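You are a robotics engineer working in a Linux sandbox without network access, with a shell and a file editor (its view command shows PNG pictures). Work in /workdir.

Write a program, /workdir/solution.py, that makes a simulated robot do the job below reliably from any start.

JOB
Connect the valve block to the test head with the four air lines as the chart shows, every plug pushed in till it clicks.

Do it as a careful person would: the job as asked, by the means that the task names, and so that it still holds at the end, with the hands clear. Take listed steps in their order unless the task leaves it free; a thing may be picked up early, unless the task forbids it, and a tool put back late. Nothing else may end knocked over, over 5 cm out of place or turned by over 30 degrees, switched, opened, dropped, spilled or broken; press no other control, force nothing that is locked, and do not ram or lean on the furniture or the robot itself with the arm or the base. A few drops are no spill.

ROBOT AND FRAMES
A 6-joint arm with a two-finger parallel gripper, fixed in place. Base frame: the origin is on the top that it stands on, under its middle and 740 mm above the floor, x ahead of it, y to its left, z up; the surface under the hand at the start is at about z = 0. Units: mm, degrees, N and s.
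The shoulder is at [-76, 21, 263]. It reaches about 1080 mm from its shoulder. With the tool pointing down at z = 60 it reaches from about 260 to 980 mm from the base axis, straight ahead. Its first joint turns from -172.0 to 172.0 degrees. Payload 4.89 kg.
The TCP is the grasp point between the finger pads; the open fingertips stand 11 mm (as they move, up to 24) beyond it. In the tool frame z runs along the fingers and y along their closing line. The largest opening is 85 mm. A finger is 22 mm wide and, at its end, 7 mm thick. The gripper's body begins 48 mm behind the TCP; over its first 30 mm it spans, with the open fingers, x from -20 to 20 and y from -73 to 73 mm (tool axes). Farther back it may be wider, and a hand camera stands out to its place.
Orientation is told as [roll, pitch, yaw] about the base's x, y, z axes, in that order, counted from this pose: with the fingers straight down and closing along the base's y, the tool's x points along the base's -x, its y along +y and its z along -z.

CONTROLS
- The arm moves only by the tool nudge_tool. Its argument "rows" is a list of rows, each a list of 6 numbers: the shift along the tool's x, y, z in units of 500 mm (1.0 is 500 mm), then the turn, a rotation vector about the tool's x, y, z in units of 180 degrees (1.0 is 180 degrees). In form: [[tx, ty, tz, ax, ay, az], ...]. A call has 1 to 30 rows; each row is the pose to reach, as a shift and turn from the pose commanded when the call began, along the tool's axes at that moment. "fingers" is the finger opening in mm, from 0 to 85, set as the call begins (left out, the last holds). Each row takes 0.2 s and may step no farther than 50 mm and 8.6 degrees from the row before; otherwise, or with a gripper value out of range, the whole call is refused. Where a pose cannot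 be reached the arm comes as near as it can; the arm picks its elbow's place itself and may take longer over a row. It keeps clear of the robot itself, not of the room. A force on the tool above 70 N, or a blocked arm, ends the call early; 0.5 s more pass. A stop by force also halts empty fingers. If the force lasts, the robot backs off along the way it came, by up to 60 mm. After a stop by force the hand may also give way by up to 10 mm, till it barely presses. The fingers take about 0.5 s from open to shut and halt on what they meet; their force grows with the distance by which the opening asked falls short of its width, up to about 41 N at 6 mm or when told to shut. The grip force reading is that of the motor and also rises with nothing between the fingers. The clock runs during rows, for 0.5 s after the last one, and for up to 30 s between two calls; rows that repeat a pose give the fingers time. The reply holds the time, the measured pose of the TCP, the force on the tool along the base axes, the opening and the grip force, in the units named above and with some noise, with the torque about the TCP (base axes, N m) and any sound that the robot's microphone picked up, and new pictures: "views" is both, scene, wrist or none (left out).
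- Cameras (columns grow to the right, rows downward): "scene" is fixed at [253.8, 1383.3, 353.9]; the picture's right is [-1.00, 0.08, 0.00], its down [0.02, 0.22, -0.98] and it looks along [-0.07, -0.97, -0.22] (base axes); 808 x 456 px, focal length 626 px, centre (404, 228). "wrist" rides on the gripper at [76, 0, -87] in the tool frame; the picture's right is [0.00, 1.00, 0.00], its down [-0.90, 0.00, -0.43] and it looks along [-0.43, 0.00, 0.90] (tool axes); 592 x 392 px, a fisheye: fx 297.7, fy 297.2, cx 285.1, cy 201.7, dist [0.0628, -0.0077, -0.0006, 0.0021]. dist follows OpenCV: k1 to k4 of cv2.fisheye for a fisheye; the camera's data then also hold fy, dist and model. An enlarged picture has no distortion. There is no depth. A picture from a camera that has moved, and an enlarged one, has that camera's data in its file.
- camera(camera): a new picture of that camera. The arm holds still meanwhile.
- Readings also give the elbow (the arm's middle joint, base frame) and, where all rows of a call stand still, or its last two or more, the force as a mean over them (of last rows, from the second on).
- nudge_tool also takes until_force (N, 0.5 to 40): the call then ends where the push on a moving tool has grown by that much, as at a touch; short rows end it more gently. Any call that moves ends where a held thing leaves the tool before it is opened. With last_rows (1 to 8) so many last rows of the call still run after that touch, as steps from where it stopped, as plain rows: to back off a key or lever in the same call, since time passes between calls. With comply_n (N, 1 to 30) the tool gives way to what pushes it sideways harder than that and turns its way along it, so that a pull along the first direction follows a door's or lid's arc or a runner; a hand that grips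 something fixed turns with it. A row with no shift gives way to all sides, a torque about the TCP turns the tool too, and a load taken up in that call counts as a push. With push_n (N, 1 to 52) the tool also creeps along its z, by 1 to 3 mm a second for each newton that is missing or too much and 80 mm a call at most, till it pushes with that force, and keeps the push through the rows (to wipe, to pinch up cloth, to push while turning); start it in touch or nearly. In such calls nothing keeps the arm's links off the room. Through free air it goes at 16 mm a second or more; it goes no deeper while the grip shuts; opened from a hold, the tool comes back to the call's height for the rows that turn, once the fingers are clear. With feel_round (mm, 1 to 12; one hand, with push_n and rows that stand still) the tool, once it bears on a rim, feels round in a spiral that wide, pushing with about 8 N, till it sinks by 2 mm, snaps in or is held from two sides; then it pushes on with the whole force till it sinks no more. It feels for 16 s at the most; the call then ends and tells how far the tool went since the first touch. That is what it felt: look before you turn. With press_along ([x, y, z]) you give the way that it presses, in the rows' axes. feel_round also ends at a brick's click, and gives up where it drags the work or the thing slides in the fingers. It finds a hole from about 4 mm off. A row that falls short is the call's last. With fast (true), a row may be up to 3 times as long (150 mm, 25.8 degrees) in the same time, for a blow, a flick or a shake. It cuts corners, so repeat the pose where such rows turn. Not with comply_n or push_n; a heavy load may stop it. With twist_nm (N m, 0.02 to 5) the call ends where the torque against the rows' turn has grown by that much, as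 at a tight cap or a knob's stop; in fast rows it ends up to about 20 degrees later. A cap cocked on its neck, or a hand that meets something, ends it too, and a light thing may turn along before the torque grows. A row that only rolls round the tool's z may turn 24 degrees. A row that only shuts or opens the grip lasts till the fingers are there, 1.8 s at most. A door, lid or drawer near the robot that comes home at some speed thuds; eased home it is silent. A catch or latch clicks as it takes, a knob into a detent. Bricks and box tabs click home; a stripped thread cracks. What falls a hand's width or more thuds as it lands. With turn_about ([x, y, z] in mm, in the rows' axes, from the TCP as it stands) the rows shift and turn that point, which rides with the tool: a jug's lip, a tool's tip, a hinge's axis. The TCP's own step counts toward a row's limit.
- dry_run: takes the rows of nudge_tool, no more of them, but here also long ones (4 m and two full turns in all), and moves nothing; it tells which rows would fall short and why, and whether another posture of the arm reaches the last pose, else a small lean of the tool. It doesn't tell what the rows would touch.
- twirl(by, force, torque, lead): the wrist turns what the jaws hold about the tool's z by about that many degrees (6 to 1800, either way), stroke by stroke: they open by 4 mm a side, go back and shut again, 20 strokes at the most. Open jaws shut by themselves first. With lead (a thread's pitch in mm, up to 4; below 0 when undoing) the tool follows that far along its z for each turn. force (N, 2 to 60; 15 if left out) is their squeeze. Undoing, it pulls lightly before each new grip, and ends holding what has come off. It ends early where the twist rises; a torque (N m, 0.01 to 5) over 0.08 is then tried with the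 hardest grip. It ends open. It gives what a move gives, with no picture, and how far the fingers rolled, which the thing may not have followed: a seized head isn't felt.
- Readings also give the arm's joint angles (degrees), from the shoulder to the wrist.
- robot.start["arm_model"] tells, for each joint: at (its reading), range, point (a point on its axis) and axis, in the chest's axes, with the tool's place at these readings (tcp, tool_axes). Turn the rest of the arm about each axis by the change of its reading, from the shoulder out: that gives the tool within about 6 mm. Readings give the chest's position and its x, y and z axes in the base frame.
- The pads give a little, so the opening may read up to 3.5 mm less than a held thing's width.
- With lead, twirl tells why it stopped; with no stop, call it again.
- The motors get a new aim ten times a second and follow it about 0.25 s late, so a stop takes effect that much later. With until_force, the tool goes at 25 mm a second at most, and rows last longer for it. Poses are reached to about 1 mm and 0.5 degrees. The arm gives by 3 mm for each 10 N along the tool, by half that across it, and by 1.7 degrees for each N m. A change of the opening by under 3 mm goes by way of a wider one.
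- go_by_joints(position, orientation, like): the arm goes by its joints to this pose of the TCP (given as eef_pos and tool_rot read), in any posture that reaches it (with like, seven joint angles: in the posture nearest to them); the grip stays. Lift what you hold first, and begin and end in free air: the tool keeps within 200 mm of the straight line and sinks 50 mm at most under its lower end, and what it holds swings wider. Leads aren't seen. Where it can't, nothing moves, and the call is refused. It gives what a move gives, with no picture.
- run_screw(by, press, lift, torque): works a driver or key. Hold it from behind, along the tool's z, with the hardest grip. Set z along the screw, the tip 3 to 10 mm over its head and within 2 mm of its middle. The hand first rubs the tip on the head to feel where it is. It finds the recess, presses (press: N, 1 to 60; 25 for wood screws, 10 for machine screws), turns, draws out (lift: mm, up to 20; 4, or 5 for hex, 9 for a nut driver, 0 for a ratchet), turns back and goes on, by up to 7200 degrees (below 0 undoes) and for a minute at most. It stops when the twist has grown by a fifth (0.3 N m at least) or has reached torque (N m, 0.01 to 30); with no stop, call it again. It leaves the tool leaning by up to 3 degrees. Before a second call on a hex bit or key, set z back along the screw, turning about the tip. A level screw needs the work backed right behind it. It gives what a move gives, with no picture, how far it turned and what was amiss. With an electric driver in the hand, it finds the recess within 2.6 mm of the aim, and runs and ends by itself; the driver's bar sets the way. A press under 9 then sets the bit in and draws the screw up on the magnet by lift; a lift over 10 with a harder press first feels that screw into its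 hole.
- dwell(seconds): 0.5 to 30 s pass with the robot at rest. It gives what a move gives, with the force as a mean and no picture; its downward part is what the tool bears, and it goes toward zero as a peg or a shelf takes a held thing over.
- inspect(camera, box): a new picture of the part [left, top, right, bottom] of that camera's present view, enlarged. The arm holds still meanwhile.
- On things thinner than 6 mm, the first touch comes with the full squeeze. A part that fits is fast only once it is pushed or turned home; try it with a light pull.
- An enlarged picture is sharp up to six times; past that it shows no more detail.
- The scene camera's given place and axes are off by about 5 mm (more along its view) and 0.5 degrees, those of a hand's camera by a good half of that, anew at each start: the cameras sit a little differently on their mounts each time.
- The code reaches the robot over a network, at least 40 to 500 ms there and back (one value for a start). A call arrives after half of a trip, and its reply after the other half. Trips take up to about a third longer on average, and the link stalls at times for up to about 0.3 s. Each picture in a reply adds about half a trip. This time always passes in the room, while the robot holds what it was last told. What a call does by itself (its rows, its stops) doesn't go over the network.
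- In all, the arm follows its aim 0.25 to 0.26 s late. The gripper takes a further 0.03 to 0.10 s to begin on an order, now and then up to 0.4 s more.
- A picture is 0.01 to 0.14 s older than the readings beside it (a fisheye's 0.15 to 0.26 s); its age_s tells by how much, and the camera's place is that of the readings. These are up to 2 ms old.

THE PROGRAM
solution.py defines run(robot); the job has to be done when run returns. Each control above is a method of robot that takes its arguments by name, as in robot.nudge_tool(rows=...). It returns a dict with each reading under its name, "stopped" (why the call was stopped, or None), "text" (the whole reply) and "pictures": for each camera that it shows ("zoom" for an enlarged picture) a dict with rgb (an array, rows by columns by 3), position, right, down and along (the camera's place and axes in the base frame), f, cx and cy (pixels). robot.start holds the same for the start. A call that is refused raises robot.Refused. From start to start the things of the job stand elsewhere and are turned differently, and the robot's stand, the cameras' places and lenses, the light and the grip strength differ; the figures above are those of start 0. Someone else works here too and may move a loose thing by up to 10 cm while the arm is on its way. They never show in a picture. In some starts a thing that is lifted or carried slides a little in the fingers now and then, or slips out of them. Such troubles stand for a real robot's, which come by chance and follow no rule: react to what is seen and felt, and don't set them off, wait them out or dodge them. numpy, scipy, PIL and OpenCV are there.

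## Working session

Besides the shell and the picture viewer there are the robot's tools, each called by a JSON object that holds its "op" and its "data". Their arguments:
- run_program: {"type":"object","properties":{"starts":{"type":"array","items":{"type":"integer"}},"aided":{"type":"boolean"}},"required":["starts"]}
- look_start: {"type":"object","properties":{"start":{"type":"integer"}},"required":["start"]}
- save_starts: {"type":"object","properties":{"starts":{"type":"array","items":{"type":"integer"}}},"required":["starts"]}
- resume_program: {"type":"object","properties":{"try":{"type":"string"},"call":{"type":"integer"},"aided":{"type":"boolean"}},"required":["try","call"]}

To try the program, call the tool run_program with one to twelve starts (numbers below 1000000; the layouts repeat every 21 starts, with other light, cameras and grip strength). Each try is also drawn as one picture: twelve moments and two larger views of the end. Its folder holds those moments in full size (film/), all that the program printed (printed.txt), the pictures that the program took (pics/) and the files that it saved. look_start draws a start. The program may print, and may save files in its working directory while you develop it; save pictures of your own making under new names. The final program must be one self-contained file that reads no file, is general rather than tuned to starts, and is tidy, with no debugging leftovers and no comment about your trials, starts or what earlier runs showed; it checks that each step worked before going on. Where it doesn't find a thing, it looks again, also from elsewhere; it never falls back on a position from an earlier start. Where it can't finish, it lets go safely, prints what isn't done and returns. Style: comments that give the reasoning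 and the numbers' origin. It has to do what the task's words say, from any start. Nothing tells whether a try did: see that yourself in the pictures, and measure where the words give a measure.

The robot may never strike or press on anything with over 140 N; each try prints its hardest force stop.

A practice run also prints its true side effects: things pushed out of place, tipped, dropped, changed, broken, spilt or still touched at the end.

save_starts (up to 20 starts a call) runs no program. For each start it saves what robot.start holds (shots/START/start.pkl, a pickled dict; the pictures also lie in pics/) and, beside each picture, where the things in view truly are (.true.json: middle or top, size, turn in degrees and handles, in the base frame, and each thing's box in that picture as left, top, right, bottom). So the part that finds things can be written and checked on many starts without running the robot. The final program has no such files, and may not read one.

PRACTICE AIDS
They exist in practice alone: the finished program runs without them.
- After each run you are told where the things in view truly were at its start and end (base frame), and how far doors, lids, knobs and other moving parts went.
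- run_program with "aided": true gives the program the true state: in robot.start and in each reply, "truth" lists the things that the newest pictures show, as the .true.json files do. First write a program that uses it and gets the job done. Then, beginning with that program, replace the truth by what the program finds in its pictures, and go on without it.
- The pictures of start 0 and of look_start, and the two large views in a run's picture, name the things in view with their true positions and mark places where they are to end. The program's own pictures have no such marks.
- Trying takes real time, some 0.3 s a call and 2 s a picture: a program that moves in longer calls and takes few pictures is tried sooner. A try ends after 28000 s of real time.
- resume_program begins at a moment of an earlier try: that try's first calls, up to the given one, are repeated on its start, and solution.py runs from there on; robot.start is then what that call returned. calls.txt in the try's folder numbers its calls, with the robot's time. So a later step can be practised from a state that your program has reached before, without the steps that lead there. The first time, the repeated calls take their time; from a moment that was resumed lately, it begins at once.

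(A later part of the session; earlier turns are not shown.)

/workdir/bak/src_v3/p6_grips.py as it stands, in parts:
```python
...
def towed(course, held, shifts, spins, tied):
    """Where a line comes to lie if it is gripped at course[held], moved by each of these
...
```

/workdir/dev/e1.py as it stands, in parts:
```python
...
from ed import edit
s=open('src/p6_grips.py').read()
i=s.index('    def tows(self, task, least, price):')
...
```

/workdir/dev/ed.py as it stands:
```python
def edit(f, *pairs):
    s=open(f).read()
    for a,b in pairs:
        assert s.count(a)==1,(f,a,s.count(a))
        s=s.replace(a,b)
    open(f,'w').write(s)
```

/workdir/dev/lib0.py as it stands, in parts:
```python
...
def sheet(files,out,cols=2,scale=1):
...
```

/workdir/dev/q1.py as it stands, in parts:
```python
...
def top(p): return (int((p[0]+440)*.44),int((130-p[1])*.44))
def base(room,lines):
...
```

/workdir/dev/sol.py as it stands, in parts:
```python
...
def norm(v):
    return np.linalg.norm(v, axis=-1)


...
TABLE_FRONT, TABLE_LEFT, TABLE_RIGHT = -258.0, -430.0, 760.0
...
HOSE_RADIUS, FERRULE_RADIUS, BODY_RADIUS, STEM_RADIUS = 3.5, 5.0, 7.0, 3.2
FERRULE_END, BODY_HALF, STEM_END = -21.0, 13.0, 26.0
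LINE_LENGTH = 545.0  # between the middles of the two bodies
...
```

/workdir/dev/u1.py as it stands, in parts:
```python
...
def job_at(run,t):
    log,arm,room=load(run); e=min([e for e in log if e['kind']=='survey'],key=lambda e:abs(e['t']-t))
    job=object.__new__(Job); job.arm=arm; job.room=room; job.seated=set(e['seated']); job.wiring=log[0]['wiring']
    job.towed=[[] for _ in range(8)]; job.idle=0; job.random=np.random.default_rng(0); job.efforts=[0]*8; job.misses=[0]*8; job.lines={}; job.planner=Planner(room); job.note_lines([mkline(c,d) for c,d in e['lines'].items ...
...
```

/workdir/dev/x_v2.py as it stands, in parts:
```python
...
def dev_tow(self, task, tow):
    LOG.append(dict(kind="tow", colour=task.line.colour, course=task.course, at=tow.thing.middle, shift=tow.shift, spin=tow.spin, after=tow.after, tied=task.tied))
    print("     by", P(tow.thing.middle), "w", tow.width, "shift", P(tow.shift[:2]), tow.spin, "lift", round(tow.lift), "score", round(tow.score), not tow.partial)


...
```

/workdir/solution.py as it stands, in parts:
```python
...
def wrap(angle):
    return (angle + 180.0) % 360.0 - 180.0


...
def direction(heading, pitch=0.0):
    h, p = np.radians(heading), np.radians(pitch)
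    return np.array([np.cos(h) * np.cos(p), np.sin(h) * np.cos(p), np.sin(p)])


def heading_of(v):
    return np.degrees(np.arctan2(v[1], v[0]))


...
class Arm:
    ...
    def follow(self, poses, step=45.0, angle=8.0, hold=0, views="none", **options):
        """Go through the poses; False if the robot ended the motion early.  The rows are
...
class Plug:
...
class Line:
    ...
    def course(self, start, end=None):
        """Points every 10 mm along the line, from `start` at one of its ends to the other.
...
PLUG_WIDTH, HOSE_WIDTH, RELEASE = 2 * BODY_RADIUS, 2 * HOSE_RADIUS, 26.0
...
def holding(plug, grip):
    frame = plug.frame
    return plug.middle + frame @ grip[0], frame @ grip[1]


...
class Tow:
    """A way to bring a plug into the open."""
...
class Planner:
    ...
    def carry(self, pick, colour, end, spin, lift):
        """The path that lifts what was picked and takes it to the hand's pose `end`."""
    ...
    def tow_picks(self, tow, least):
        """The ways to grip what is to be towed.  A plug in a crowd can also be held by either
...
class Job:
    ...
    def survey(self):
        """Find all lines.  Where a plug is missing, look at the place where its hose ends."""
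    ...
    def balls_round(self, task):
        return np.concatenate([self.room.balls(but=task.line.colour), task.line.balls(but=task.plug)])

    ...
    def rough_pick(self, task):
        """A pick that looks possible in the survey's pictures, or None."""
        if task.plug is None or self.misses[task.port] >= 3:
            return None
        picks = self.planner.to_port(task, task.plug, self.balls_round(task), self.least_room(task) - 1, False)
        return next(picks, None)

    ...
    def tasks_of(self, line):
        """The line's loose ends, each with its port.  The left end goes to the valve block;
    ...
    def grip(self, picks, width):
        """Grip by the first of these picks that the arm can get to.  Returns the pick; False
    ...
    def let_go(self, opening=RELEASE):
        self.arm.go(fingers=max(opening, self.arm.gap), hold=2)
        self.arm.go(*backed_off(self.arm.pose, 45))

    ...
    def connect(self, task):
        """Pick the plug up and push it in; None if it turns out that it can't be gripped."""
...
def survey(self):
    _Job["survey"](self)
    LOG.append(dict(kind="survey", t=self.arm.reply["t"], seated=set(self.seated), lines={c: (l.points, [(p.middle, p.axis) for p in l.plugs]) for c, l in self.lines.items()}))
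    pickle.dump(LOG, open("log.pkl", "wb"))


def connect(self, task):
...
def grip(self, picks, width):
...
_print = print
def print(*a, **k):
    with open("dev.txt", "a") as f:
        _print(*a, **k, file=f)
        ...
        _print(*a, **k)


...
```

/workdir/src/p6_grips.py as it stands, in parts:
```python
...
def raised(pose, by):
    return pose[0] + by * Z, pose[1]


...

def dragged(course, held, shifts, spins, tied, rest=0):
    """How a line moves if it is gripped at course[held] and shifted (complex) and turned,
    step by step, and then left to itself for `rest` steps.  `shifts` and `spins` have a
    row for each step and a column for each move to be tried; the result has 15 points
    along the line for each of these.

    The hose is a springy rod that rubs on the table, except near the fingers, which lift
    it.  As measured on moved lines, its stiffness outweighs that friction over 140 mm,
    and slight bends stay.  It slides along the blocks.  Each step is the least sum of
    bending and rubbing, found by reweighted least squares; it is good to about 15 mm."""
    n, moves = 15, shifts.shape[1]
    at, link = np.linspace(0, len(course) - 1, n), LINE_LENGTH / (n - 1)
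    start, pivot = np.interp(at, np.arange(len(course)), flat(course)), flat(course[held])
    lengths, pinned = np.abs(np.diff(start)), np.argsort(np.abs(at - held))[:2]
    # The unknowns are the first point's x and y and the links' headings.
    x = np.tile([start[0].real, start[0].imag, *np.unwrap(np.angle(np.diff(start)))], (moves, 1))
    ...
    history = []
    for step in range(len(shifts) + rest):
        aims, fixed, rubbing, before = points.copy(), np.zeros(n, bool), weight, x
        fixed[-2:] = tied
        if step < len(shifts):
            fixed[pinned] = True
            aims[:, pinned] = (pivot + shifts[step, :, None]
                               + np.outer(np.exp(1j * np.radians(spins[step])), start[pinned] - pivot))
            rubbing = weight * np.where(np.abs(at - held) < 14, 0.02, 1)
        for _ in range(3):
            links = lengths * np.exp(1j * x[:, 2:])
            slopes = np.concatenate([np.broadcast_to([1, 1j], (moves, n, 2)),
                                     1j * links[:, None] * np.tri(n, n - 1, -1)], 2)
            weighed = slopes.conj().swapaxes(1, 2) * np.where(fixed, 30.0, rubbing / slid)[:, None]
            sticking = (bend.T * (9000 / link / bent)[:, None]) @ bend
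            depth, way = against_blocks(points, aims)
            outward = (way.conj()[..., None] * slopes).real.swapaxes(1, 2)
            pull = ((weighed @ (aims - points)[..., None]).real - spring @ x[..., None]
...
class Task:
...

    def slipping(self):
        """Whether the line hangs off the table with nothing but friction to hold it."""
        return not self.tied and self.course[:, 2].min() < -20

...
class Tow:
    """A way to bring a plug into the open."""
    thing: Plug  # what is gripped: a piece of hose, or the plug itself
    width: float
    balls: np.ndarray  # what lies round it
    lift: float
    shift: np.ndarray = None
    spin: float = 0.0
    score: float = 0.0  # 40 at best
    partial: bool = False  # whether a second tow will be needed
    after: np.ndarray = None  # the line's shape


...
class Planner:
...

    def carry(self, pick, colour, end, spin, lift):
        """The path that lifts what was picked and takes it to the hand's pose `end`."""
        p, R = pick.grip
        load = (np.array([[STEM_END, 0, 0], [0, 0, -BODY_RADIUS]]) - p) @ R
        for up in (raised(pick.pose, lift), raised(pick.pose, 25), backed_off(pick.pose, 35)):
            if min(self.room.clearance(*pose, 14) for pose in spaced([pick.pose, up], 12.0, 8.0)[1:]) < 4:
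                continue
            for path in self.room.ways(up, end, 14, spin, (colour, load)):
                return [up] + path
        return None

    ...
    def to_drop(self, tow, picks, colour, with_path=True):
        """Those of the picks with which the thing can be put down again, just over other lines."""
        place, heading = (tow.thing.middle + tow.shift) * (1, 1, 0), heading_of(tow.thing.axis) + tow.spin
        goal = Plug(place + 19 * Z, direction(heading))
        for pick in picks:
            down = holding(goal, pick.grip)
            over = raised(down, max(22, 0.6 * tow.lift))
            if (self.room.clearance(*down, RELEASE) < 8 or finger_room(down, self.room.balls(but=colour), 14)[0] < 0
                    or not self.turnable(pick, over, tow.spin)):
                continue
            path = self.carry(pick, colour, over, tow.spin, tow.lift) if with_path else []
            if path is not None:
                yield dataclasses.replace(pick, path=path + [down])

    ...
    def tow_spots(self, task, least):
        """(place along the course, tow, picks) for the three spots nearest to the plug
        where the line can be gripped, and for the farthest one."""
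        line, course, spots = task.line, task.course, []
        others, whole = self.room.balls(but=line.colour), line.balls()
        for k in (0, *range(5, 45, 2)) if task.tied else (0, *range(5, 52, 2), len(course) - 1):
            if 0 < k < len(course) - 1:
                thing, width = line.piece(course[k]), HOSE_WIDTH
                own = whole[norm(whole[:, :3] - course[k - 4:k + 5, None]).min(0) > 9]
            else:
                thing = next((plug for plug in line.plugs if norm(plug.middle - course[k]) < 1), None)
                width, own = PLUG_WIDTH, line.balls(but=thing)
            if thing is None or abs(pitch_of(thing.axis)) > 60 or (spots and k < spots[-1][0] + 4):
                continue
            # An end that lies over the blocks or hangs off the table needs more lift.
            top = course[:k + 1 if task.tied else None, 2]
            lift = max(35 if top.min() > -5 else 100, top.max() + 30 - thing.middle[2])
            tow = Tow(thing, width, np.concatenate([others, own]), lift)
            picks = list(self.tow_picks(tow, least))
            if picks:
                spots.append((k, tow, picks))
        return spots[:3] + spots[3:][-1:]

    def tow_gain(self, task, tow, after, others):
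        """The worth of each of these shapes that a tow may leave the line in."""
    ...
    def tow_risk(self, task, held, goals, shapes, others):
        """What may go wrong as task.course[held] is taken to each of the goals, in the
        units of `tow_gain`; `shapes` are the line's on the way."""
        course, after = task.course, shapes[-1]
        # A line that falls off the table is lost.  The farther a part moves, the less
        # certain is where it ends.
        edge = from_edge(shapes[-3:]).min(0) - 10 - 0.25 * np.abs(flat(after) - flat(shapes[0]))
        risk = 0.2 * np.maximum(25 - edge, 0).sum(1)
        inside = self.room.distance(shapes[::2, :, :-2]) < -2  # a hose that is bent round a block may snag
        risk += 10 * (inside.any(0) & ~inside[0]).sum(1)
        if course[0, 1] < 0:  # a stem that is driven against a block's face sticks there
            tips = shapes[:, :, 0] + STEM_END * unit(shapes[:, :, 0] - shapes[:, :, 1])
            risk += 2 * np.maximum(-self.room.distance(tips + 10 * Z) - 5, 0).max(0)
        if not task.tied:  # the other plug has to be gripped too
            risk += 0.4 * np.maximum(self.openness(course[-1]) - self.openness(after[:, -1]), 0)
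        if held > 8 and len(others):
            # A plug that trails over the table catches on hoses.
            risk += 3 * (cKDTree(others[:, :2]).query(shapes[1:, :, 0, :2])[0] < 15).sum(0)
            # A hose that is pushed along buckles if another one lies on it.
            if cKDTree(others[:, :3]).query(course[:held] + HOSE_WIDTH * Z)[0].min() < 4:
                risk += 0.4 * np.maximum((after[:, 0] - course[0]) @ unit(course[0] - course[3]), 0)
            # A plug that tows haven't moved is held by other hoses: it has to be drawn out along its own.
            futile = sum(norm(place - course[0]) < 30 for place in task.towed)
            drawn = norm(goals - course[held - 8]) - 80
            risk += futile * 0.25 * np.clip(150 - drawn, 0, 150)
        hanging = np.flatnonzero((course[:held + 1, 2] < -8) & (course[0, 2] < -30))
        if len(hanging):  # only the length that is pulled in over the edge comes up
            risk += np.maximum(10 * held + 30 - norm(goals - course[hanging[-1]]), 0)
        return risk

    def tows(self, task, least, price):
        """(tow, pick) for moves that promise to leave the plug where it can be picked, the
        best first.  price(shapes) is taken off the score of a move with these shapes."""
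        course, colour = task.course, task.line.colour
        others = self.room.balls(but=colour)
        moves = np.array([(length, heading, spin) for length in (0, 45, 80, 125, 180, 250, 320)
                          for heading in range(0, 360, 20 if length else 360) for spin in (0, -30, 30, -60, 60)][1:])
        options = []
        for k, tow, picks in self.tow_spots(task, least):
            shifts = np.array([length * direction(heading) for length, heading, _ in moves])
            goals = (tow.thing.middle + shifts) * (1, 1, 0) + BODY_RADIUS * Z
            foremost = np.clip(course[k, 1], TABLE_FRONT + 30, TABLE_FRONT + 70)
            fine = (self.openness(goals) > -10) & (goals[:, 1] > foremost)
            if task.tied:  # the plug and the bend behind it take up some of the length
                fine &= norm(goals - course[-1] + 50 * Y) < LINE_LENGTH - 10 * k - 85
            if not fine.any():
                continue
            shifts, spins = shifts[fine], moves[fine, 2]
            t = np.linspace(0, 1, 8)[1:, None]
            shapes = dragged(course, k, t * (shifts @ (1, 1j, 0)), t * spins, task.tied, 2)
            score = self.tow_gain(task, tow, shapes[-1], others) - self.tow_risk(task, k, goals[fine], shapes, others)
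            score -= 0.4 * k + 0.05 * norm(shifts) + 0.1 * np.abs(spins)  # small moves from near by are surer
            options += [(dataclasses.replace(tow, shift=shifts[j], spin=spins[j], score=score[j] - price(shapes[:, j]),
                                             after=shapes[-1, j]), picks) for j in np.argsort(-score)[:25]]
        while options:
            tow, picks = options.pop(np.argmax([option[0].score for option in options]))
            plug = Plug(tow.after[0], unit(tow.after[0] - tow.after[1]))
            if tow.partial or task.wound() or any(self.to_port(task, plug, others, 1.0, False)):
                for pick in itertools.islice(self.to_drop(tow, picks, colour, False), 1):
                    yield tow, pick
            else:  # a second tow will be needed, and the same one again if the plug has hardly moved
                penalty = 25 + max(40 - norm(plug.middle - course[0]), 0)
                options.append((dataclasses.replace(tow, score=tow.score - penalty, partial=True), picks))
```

View /workdir/dev/a.png

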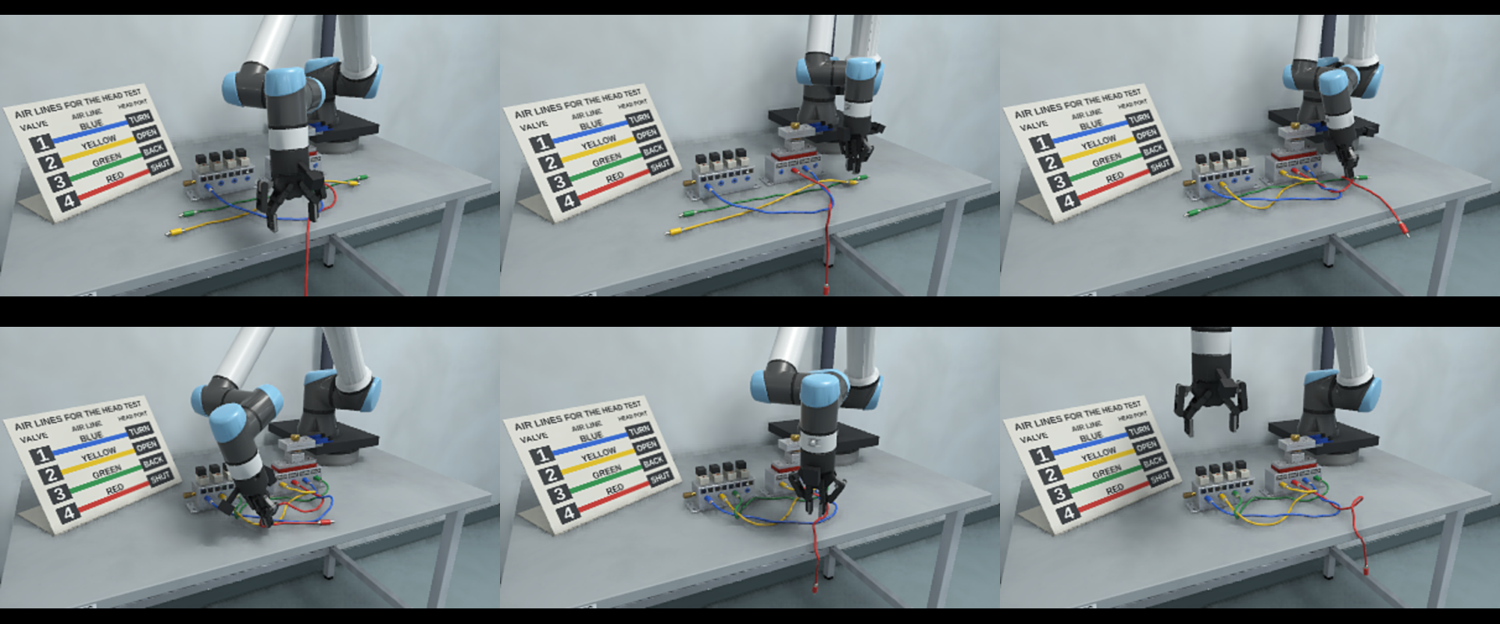

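```bash
cd /workdir && cat > dev/x_hang.py <<'EOF'


# test: throw the loose end of a tied line off the front edge, count the tows of its rescue
_work, _connect = Job.work, Job.connect
RESULTS = []


def throw(self, task):
    arm = self.arm
    pick = self.rough_pick(task)
    if pick is None:
        return False
    tow = Tow(task.plug, PLUG_WIDTH, self.balls_round(task), 60)
    for pick in self.planner.tow_picks(tow, -1.5):
        px = task.course[-1][0]
        for gx, gy in ((px - 40, -480), (px + 40, -470), (px - 100, -450), (px, -420)):
            goal = Plug(np.array([gx, gy, 50.0]), direction(-90))
            spin = wrap(-90 - heading_of(task.plug.axis))
            path = self.planner.carry(pick, task.line.colour, holding(goal, pick.grip), spin, 70)
            if path:
                pick.path = path
                if self.grip([pick], PLUG_WIDTH):
                    arm.follow(pick.path, step=25.0)
                    self.let_go(60)
                    return True
                return False
    return False


def work(self):
    throws = 0
    for _ in range(45):
        if len(self.seated) == 8:
            break
        self.survey()
        tasks = self.tasks()
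        tied = [t for t in tasks if t.tied]
        if tied and len(self.seated) in WHEN and self.thrown.get(len(self.seated), 0) < TIMES and self.rough_pick(tied[0]):
            self.thrown[len(self.seated)] = self.thrown.get(len(self.seated), 0) + 1
            task = tied[0]
            if not throw(self, task):
                continue
            n = 0
            while n < 4:
                self.survey()
                task = self.tasks_of(self.lines[task.line.colour])[0]
                if self.rough_pick(task):
                    break
                n += 1
                hang = round(task.course[:, 2].min())
                r = self.tow(task)
                self.efforts[task.port] += 1
                RESULTS.append(f"{hang}{'' if r else '!'}")
            RESULTS.append(f"<{task.line.colour[0]}{task.port} of {len(self.seated)}: {'ok' if n < 4 else 'FAIL'}>")
            self.efforts[task.port], self.towed[task.port] = 0, []
            if n >= 4:
                break
            continue
        if len(self.seated) >= max(WHEN) and self.thrown.get(max(WHEN), 0) >= TIMES:
            break
        for task in tasks:
            done = self.connect(task)
            if done is None:
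                done = self.tow(task)
            self.efforts[task.port] += 1
            if done is not None:
                break
    _print(*RESULTS)


Job.work, Job.thrown, Job.report = work, {}, lambda self: None
WHEN, TIMES = (1, 3, 7), 1
EOF
cat src/p*.py dev/x_v2.py dev/x_hang.py > solution.py
```

```text
(no output)
```

{"op": "run_program", "data": {"starts": [257,265,268,263]}}

```text
start 257: the program ran to its end; ended at 356 s after 191 calls; force stops 0; side effects: none; picture: runs/053_start257/film.png
truly, at the start (base frame, mm): blue air line middle [414.0, 246.0, 4.0]; blue air plug middle [690.0, 266.0, 7.0], turned 91.0 degrees; blue air plug middle [138.0, 226.0, 7.0], turned 93.0 degrees; yellow air line middle [427.0, 338.0, 4.0]; yellow air plug middle [685.0, 411.0, 7.0], turned 118.0 degrees; yellow air plug middle [152.0, 324.0, 7.0], turned 89.0 degrees; green air line middle [574.0, 301.0, 4.0]; green air plug middle [851.0, 289.0, 7.0], turned 83.0 degrees; green air plug middle [298.0, 318.0, 7.0], turned -95.0 degrees; red air line middle [495.0, 340.0, 5.0]; red air plug middle [770.0, 324.0, 7.0], turned -93.0 degrees; red air plug middle [219.0, 356.0, 7.0], turned 89.0 degrees
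truly, at the end (base frame, mm): blue air line middle [414.0, 249.0, 4.0]; blue air plug middle [690.0, 266.0, 7.0], turned 85.0 degrees; blue air plug middle [139.0, 226.0, 7.0], turned 96.0 degrees; yellow air line middle [427.0, 342.0, 4.0]; yellow air plug middle [687.0, 411.0, 7.0], turned 117.0 degrees; yellow air plug middle [153.0, 325.0, 7.0], turned 93.0 degrees; green air line middle [575.0, 302.0, 4.0]; green air plug middle [852.0, 289.0, 7.0], turned 72.0 degrees; green air plug middle [299.0, 326.0, 7.0], turned -95.0 degrees; red air line middle [272.0, 365.0, -1.0]; red air plug middle [167.0, 554.0, -113.0], turned -79.0 degrees; red air plug middle [405.0, 196.0, 40.0], turned 2.0 degrees
-258 -224 -216 -195 <r3 of 1: FAIL>

start 265: the program ran to its end; ended at 315 s after 183 calls; force stops 0; side effects: none; picture: runs/053_start265/film.png
truly, at the start (base frame, mm): blue air line middle [620.0, 353.0, 4.0]; blue air plug middle [896.0, 371.0, 7.0], turned 91.0 degrees; blue air plug middle [345.0, 335.0, 7.0], turned 92.0 degrees; yellow air line middle [410.0, 396.0, 4.0]; yellow air plug middle [686.0, 412.0, 7.0], turned -79.0 degrees; yellow air plug middle [134.0, 381.0, 7.0], turned 91.0 degrees; green air line middle [523.0, 312.0, 4.0]; green air plug middle [799.0, 329.0, 7.0], turned 85.0 degrees; green air plug middle [247.0, 296.0, 7.0], turned 90.0 degrees; red air line middle [579.0, 429.0, 4.0]; red air plug middle [855.0, 447.0, 7.0], turned 91.0 degrees; red air plug middle [303.0, 412.0, 7.0], turned -86.0 degrees
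truly, at the end (base frame, mm): blue air line middle [620.0, 353.0, 4.0]; blue air plug middle [896.0, 371.0, 7.0], turned 91.0 degrees; blue air plug middle [345.0, 335.0, 7.0], turned 92.0 degrees; yellow air line middle [410.0, 396.0, 4.0]; yellow air plug middle [686.0, 412.0, 7.0], turned 14.0 degrees; yellow air plug middle [134.0, 381.0, 7.0], turned 88.0 degrees; green air line middle [523.0, 312.0, 4.0]; green air plug middle [799.0, 329.0, 7.0], turned 85.0 degrees; green air plug middle [247.0, 296.0, 7.0], turned 90.0 degrees; red air line middle [573.0, 464.0, -56.0]; red air plug middle [555.0, 247.0, 40.0], turned 151.0 degrees
-261 -260 -264 -263 <r5 of 1: FAIL>

start 268: the program ran to its end; ended at 361 s after 191 calls; force stops 0; side effects: al red line a on the floor; al red line b on the floor; picture: runs/053_start268/film.png
truly, at the start (base frame, mm): blue air line middle [452.0, -563.0, 4.0]; blue air plug middle [402.0, -835.0, 7.0], turned -19.0 degrees; blue air plug middle [519.0, -295.0, 7.0], turned -21.0 degrees; yellow air line middle [422.0, -415.0, 4.0]; yellow air plug middle [407.0, -691.0, 7.0], turned -6.0 degrees; yellow air plug middle [435.0, -138.0, 7.0], turned -7.0 degrees; green air line middle [313.0, -610.0, 4.0]; green air plug middle [273.0, -884.0, 7.0], turned -17.0 degrees; green air plug middle [353.0, -336.0, 7.0], turned -11.0 degrees; red air line middle [480.0, -538.0, 8.0]; red air plug middle [507.0, -814.0, 7.0], turned 3.0 degrees; red air plug middle [442.0, -263.0, 7.0], turned -175.0 degrees
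truly, at the end (base frame, mm): blue air line middle [430.0, -427.0, 13.0]; blue air plug middle [418.0, -648.0, 7.0], turned -2.0 degrees; blue air plug middle [296.0, -365.0, 40.0], turned 61.0 degrees; yellow air line middle [406.0, -415.0, 4.0]; yellow air plug middle [407.0, -691.0, 7.0], turned -36.0 degrees; yellow air plug middle [403.0, -138.0, 7.0], turned -7.0 degrees; green air line middle [313.0, -610.0, 4.0]; green air plug middle [273.0, -884.0, 7.0], turned -17.0 degrees; green air plug middle [353.0, -336.0, 7.0], turned -11.0 degrees
-206 -247 -208 4 <b0 of 1: FAIL>

start 263: the program ran to its end; ended at 277 s after 163 calls; force stops 0; side effects: al yellow line is still touched; picture: runs/053_start263/film.png
truly, at the start (base frame, mm): blue air line middle [472.0, 314.0, 4.0]; blue air plug middle [748.0, 307.0, 7.0], turned 85.0 degrees; blue air plug middle [195.0, 322.0, 7.0], turned 87.0 degrees; yellow air line middle [345.0, 448.0, 4.0]; yellow air plug middle [622.0, 448.0, 7.0], turned -82.0 degrees; yellow air plug middle [69.0, 449.0, 7.0], turned 88.0 degrees; green air line middle [449.0, 262.0, 4.0]; green air plug middle [724.0, 239.0, 7.0], turned 77.0 degrees; green air plug middle [173.0, 287.0, 7.0], turned 82.0 degrees; red air line middle [454.0, 421.0, 4.0]; red air plug middle [730.0, 426.0, 7.0], turned 88.0 degrees; red air plug middle [177.0, 417.0, 7.0], turned -88.0 degrees
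truly, at the end (base frame, mm): blue air line middle [472.0, 314.0, 4.0]; blue air plug middle [748.0, 307.0, 7.0], turned 85.0 degrees; blue air plug middle [195.0, 322.0, 7.0], turned 85.0 degrees; yellow air line middle [653.0, 387.0, 59.0]; yellow air plug middle [535.0, 251.0, 40.0], turned 76.0 degrees; green air line middle [449.0, 262.0, 4.0]; green air plug middle [724.0, 239.0, 7.0], turned 77.0 degrees; green air plug middle [173.0, 287.0, 7.0], turned 82.0 degrees; red air line middle [454.0, 421.0, 4.0]; red air plug middle [730.0, 421.0, 7.0], turned -88.0 degrees; red air plug middle [177.0, 417.0, 7.0], turned -87.0 degrees; air line chart middle [790.0, -5.0, 133.0], turned -147.0 degrees
-238 -223! -253 -250 <y4 of 1: FAIL>
```

```bash
cd /workdir && python dev/show.py 053_start257 053_start265 053_start263 053_start268; cut -c1-170 runs/053_start263/dev.txt | grep -v "lean\|has been moved\|has clicked"; python - <<'EOF'
from PIL import Image
import glob
fs=sorted(glob.glob('runs/053_start265/film/*.png'))[4:12]
ims=[Image.open(f).convert('RGB').crop((100,25,640,375)).resize((375,243)) for f in fs]
A=Image.open('dev/a.png'); S=Image.new('RGB',(1500,A.size[1]+486)); S.paste(A,(0,0))
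for k,im in enumerate(ims): S.paste(im,(k%4*375,A.size[1]+k//4*243))
S.save('dev/a.png'); print(fs)
EOF
```

```text
bench [574.6 235.5   0. ] -179.96 [ 0.92  1.3  -1.69 -0.2  -0.08  0.24] {'r': (3, 5), 'g': (2, 7), 'y': (1, 4), 'b': (0, 6)}
  t28 connect yellow 1 (-45 -213 7) 180 -> True
     by (9 -272 -14) w 7.0 shift (-125 217) -60 lift 100 score -321 False
  t122 tow yellow 4 (39 -420 -238) unseen -> True
     by (-6 -270 -12) w 7.0 shift (-125 217) -60 lift 100 score -289 False
     at (54 -241 76)     grip -> None 0 []
  t174 tow yellow 4 (-34 -437 -223) unseen -> None
     by (7 -226 15) w 7.0 shift (-90 156) -60 lift 100 score -413 True
     t 216 heard None stop stopped in row 6: the force on the tool changed by as much a F (-0 4 -2) at (4 -224 125) gap 5.1
     t 217 heard None stop stopped in row 2: the force on the tool changed by as much a F (1 7 -3) at (4 -223 131) gap 5.1
  t196 tow yellow 4 (-11 -388 -253) unseen -> True
     by (10 -224 23) w 7.0 shift (-90 156) -60 lift 100 score -402 True
     t 259 heard None stop stopped in row 6: the force on the tool changed by as much a F (1 5 -2) at (9 -223 115) gap 5.2
     t 260 heard None stop stopped in row 2: the force on the tool changed by as much a F (1 5 -3) at (7 -223 122) gap 5.2
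     t 261 heard None stop stopped in row 2: the force on the tool changed by as much a F (1 7 -4) at (7 -220 131) gap 5.2
  t241 tow yellow 4 (-48 -385 -250) unseen -> True
['runs/053_start265/film/04_82s.png', 'runs/053_start265/film/05_104s.png', 'runs/053_start265/film/06_138s.png', 'runs/053_start265/film/07_167s.png', 'runs/053_start265/film/08_203s.png', 'runs/053_start265/film/09_239s.png', 'runs/053_start265/film/10_282s.png', 'runs/053_start265/film/11_315s.png']
```

View /workdir/dev/a.png

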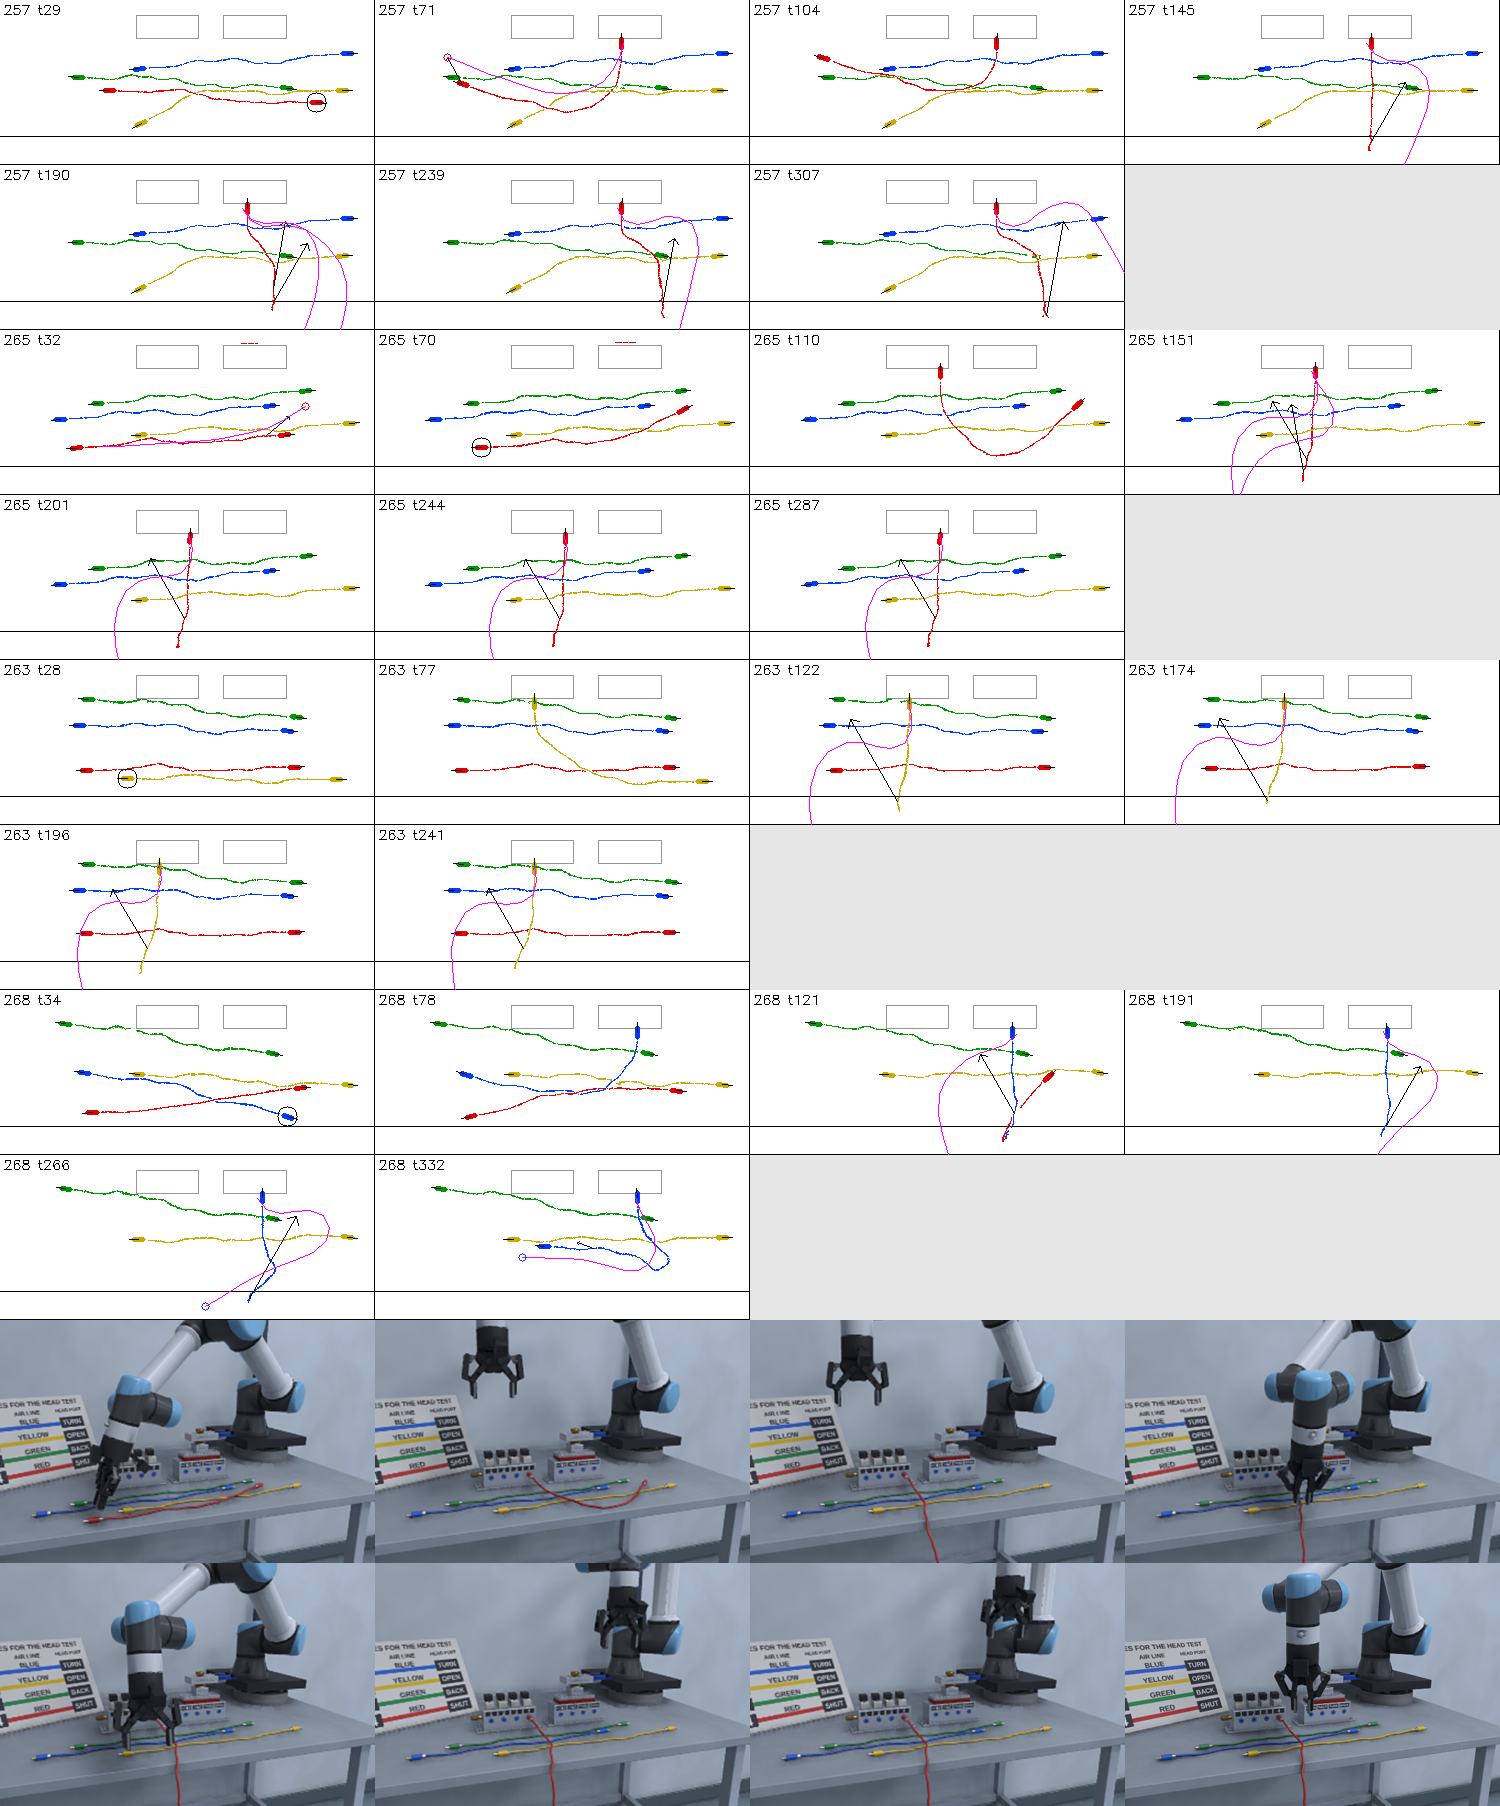

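```bash
cd /workdir && mkdir -p bak/src_v8 && cp src/*.py bak/src_v8/ && python - <<'EOF'
import sys; sys.path.insert(0,'dev')
from ed import edit
edit('src/p6_grips.py',
('''def dragged(course, held, shifts, spins, tied, rest=0):
    """How a line moves if it is gripped at course[held] and shifted (complex) and turned,
    step by step, and then left to itself for `rest` steps.  `shifts` and `spins` have a
    row for each step and a column for each move to be tried; the result has 15 points
    along the line for each of these.

    The hose is a springy rod that rubs on the table, except near the fingers, which lift
    it.  As measured''','''def dragged(course, held, shifts, spins, tied, rest=0, aloft=False):
    """How a line moves if it is gripped at course[held] and shifted (complex) and turned,
    step by step, and then left to itself for `rest` steps.  `shifts` and `spins` have a
    row for each step and a column for each move to be tried; the result has 15 points
    along the line for each of these.  With `aloft` its first end is in the air on the way.

    The hose is a springy rod that rubs on the table, except near the fingers, which lift
    it.  As measured'''),
('''            rubbing = weight * np.where(np.abs(at - held) < 14, 0.02, 1)
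''','''            rubbing = weight * np.where((np.abs(at - held) < 14) | (aloft & (at < held)), 0.02, 1)
'''),
('''    def slipping(self):''','''    def hanging(self):
        """Whether this end hangs down off the table."""
        return self.course[0, 2] < -30

    def slack(self, held, places):
        """How much of the hose is to spare if course[held] is taken to these places.  It
        can bend from 25 mm behind the middle of the plug that is home."""
        if not self.tied:
            return np.full(np.shape(places)[:-1], np.inf)
        return LINE_LENGTH - 10 * held - 25 - norm(places - self.course[-1] + 25 * Y)

    def swing_height(self, held, goals):
        """How high over these goals course[held] is carried, so that a hanging end comes up:
        held level, it droops by some two thirds of its length."""
        heights = np.arange(40, max(6.5 * held, 60) + 1, 10)
        return 30 + 10 * np.maximum((self.slack(held, goals[:, None] + heights[:, None] * Z) > 20).sum(1), 1)

    def slipping(self):'''),
('''    lift: float
    shift: np.ndarray = None
''','''    lift: float
    slack: callable  # of the line with this thing at given places
    height: float  # over the place where it is put down
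    shift: np.ndarray = None
'''),
('''    def carry(self, pick, colour, end, spin, lift):
        """The path that lifts what was picked and takes it to the hand's pose `end`."""
        p, R = pick.grip
        load = (np.array([[STEM_END, 0, 0], [0, 0, -BODY_RADIUS]]) - p) @ R
''','''    def carry(self, pick, colour, end, spin, lift, slack=None):
        """The path that lifts what was picked and takes it to the hand's pose `end`.  `slack`
        tells how much hose is to spare with it at given places; the path doesn't pull on that."""
        p, R = pick.grip
        load = (np.array([[STEM_END, 0, 0], [0, 0, -BODY_RADIUS], [0, 0, 0]]) - p) @ R
'''),
('''                return [up] + path
''','''                spare = [0] if slack is None else slack(np.array([p + R @ load[2] for p, R in [pick.pose, up] + path]))
                if min(spare) > min(spare[0], 5) - 5:
                    return [up] + path
'''),
('''            over = raised(down, max(22, 0.6 * tow.lift))
''','''            over = raised(down, tow.height)
'''),
('''tow.spin, tow.lift) if with_path''','''tow.spin, tow.lift, tow.slack) if with_path'''),
('''            tow = Tow(thing, width, np.concatenate([others, own]), lift)
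''','''            slack = functools.partial(task.slack, k)
            tow = Tow(thing, width, np.concatenate([others, own]), lift, slack, max(22, 0.6 * lift))
'''),
('''        if held > 8 and len(others):
''','''        if task.hanging():  # what is still below the edge when the hand is highest stays there
            raised_by = np.hypot(task.swing_height(held, goals), goals[:, 1] - TABLE_FRONT)
            risk += np.maximum(8.5 * held - raised_by, 0)
        elif held > 8 and len(others):
'''),
('''        hanging = np.flatnonzero((course[:held + 1, 2] < -8) & (course[0, 2] < -30))
        if len(hanging):  # only the length that is pulled in over the edge comes up
            risk += np.maximum(10 * held + 30 - norm(goals - course[hanging[-1]]), 0)
''',''),
('''        moves = np.array([(length, heading, spin) for length in (0, 45, 80, 125, 180, 250, 320)
                          for heading in range(0, 360, 20 if length else 360) for spin in (0, -30, 30, -60, 60)][1:])
''','''        turns = (0, -30, 30, -60, 60) + (-90, 90, -120, 120) * bool(task.hanging())
        moves = np.array([(length, heading, spin) for length in (0, 45, 80, 125, 180, 250, 320)
                          for heading in range(0, 360, 20 if length else 360) for spin in turns][1:])
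'''),
('''            shifts, spins = shifts[fine], moves[fine, 2]
''','''            shifts, spins, goals = shifts[fine], moves[fine, 2], goals[fine]
            heights = task.swing_height(k, goals) if task.hanging() else np.full(len(goals), tow.height)
'''),
('''task.tied, 2)
            score = self.tow_gain(task, tow, shapes[-1], others) - self.tow_risk(task, k, goals[fine], shapes, others)
''','''task.tied, 2, task.hanging())
            score = self.tow_gain(task, tow, shapes[-1], others) - self.tow_risk(task, k, goals, shapes, others)
'''),
('''                                             after=shapes[-1, j]), picks) for j in np.argsort(-score)[:25]]
''','''                                             height=heights[j], after=shapes[-1, j]), picks)
                        for j in np.argsort(-score)[:25]]
'''))
edit('dev/x_hang.py',('self.balls_round(task), 60)','self.balls_round(task), 60, None, 0)'))
edit('dev/x_v2.py',('"lift", round(tow.lift),','"lift", round(tow.lift), round(tow.height),'))
EOF
cat > dev/w19.py <<'EOF'
from u1 import *
from q1 import base,top
import sys
np.set_printoptions(precision=0,suppress=True,linewidth=170)
ims=[]
for a in sys.argv[1:]:
    run,t=a.split(':'); job=job_at(run,float(t)); im=base(job.room,job.lines)
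    for T in [T for l in job.lines.values() for T in job.tasks_of(l) if T.course[:,2].min()<-25]:
        n=0
        for tw,pk in itertools.islice(job.tows(T),8):
            ok=any(job.planner.to_drop(tw,[pk],T.line.colour))
            if n<2: print(a,T.port,T.course[0],tw.thing.middle,tw.shift[:2],int(tw.spin),'h',round(tw.height),round(tw.score),tw.partial,ok)
            if ok and n==0:
                cv2.arrowedLine(im,top(tw.thing.middle),top(tw.thing.middle+tw.shift),(0,0,0),1); cv2.polylines(im,[np.array([top(p) for p in tw.after])],False,(255,0,255),1); cv2.circle(im,top(tw.after[0]),4,(255,0,255),1)
            n+=ok
            if n: break
    cv2.putText(im,a,(3,14),0,.45,(0,0,0)); ims.append(im)
sheet(ims,'dev/a.png',3)
EOF
OMP_NUM_THREADS=1 python dev/w19.py 053_start257:145 053_start257:239 053_start265:151 053_start263:122 053_start268:191 053_start268:121 052_start264:229 052_start264:557 052_start264:762 049_start282:849 050_start258:663 044_start117:261 047_start239:435 050_start262:181 033_start38:233
```

```text
053_start257:145 3 [ 244. -385. -258.] [ 267. -248.    8.] [-31. 177.] -120 h 200 7 False True
053_start257:239 3 [ 400. -368. -216.] [ 369. -202.   24.] [-138.  116.] 90 h 200 -128 False True
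053_start265:151 5 [  80. -381. -261.] [  99. -243.    9.] [ 31. 177.] -90 h 200 -53 False True
053_start263:122 4 [  39. -420. -238.] [   9. -272.  -14.] [ 90. 156.] -120 h 170 -32 False True
053_start268:191 0 [ 263. -394. -247.] [ 307. -256.    3.] [-22. 123.] -90 h 180 -24 False True
053_start268:121 3 [ 254. -441. -315.] [ 292. -275.  -14.] [-31. 177.] -120 h 220 -69 False True
053_start268:121 5 [ 405. -129.    7.] [ 347. -191.   12.] [192. 161.] -30 h 60 -388 False True
053_start268:121 0 [ 248. -448. -206.] [ 315. -226.   20.] [ 90. 156.] -90 h 170 -55 False True
052_start264:229 3 [ 103. -350. -156.] [ 154. -258.    1.] [-62. 108.] -90 h 120 17 False True
052_start264:557 3 [ 415. -365. -175.] [ 328. -256.    6.] [-62. 108.] 90 h 150 -16 False True
052_start264:762 3 [ 177. -367. -170.] [ 189. -233.   35.] [-22. 123.] -60 h 160 18 False True
049_start282:849 0 [  67. -283. -355.] [ 121. -254.    0.] [ 31. 177.] -90 h 240 -25 False True
049_start282:849 6 [ 221. -210.    9.] [ 114. -222.    4.] [-245.  206.] 60 h 60 -221 False True
050_start258:663 2 [ -50. -259.  -51.] [ -32. -247.    4.] [ 22. 123.] 0 h 60 31 False True
050_start258:663 7 [361. -22.   7.] [179. -65.   4.] [180.   0.] -60 h 60 17 False True
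044_start117:261 3 [ 120. -349. -163.] [ 176. -243.    4.] [ 63. 108.] -60 h 130 17 False True
047_start239:435 7 [ 307. -356. -180.] [ 233. -254.    3.] [-22. 123.] 60 h 150 6 False True
050_start262:181 3 [-107. -114.    7.] [  13. -159.    9.] [-192.  161.] 60 h 60 -91 False True
050_start262:181 5 [ 188. -355. -235.] [ 124. -278.  -29.] [192. 161.] 90 h 150 -5 False True
033_start38:233 1 [-166. -314. -165.] [ -25. -169.   17.] [138. 116.] -90 h 200 -20 False True
033_start38:233 4 [181. -69.   7.] [ 96. -92.  12.] [320.   0.] -60 h 60 -89 False True
```

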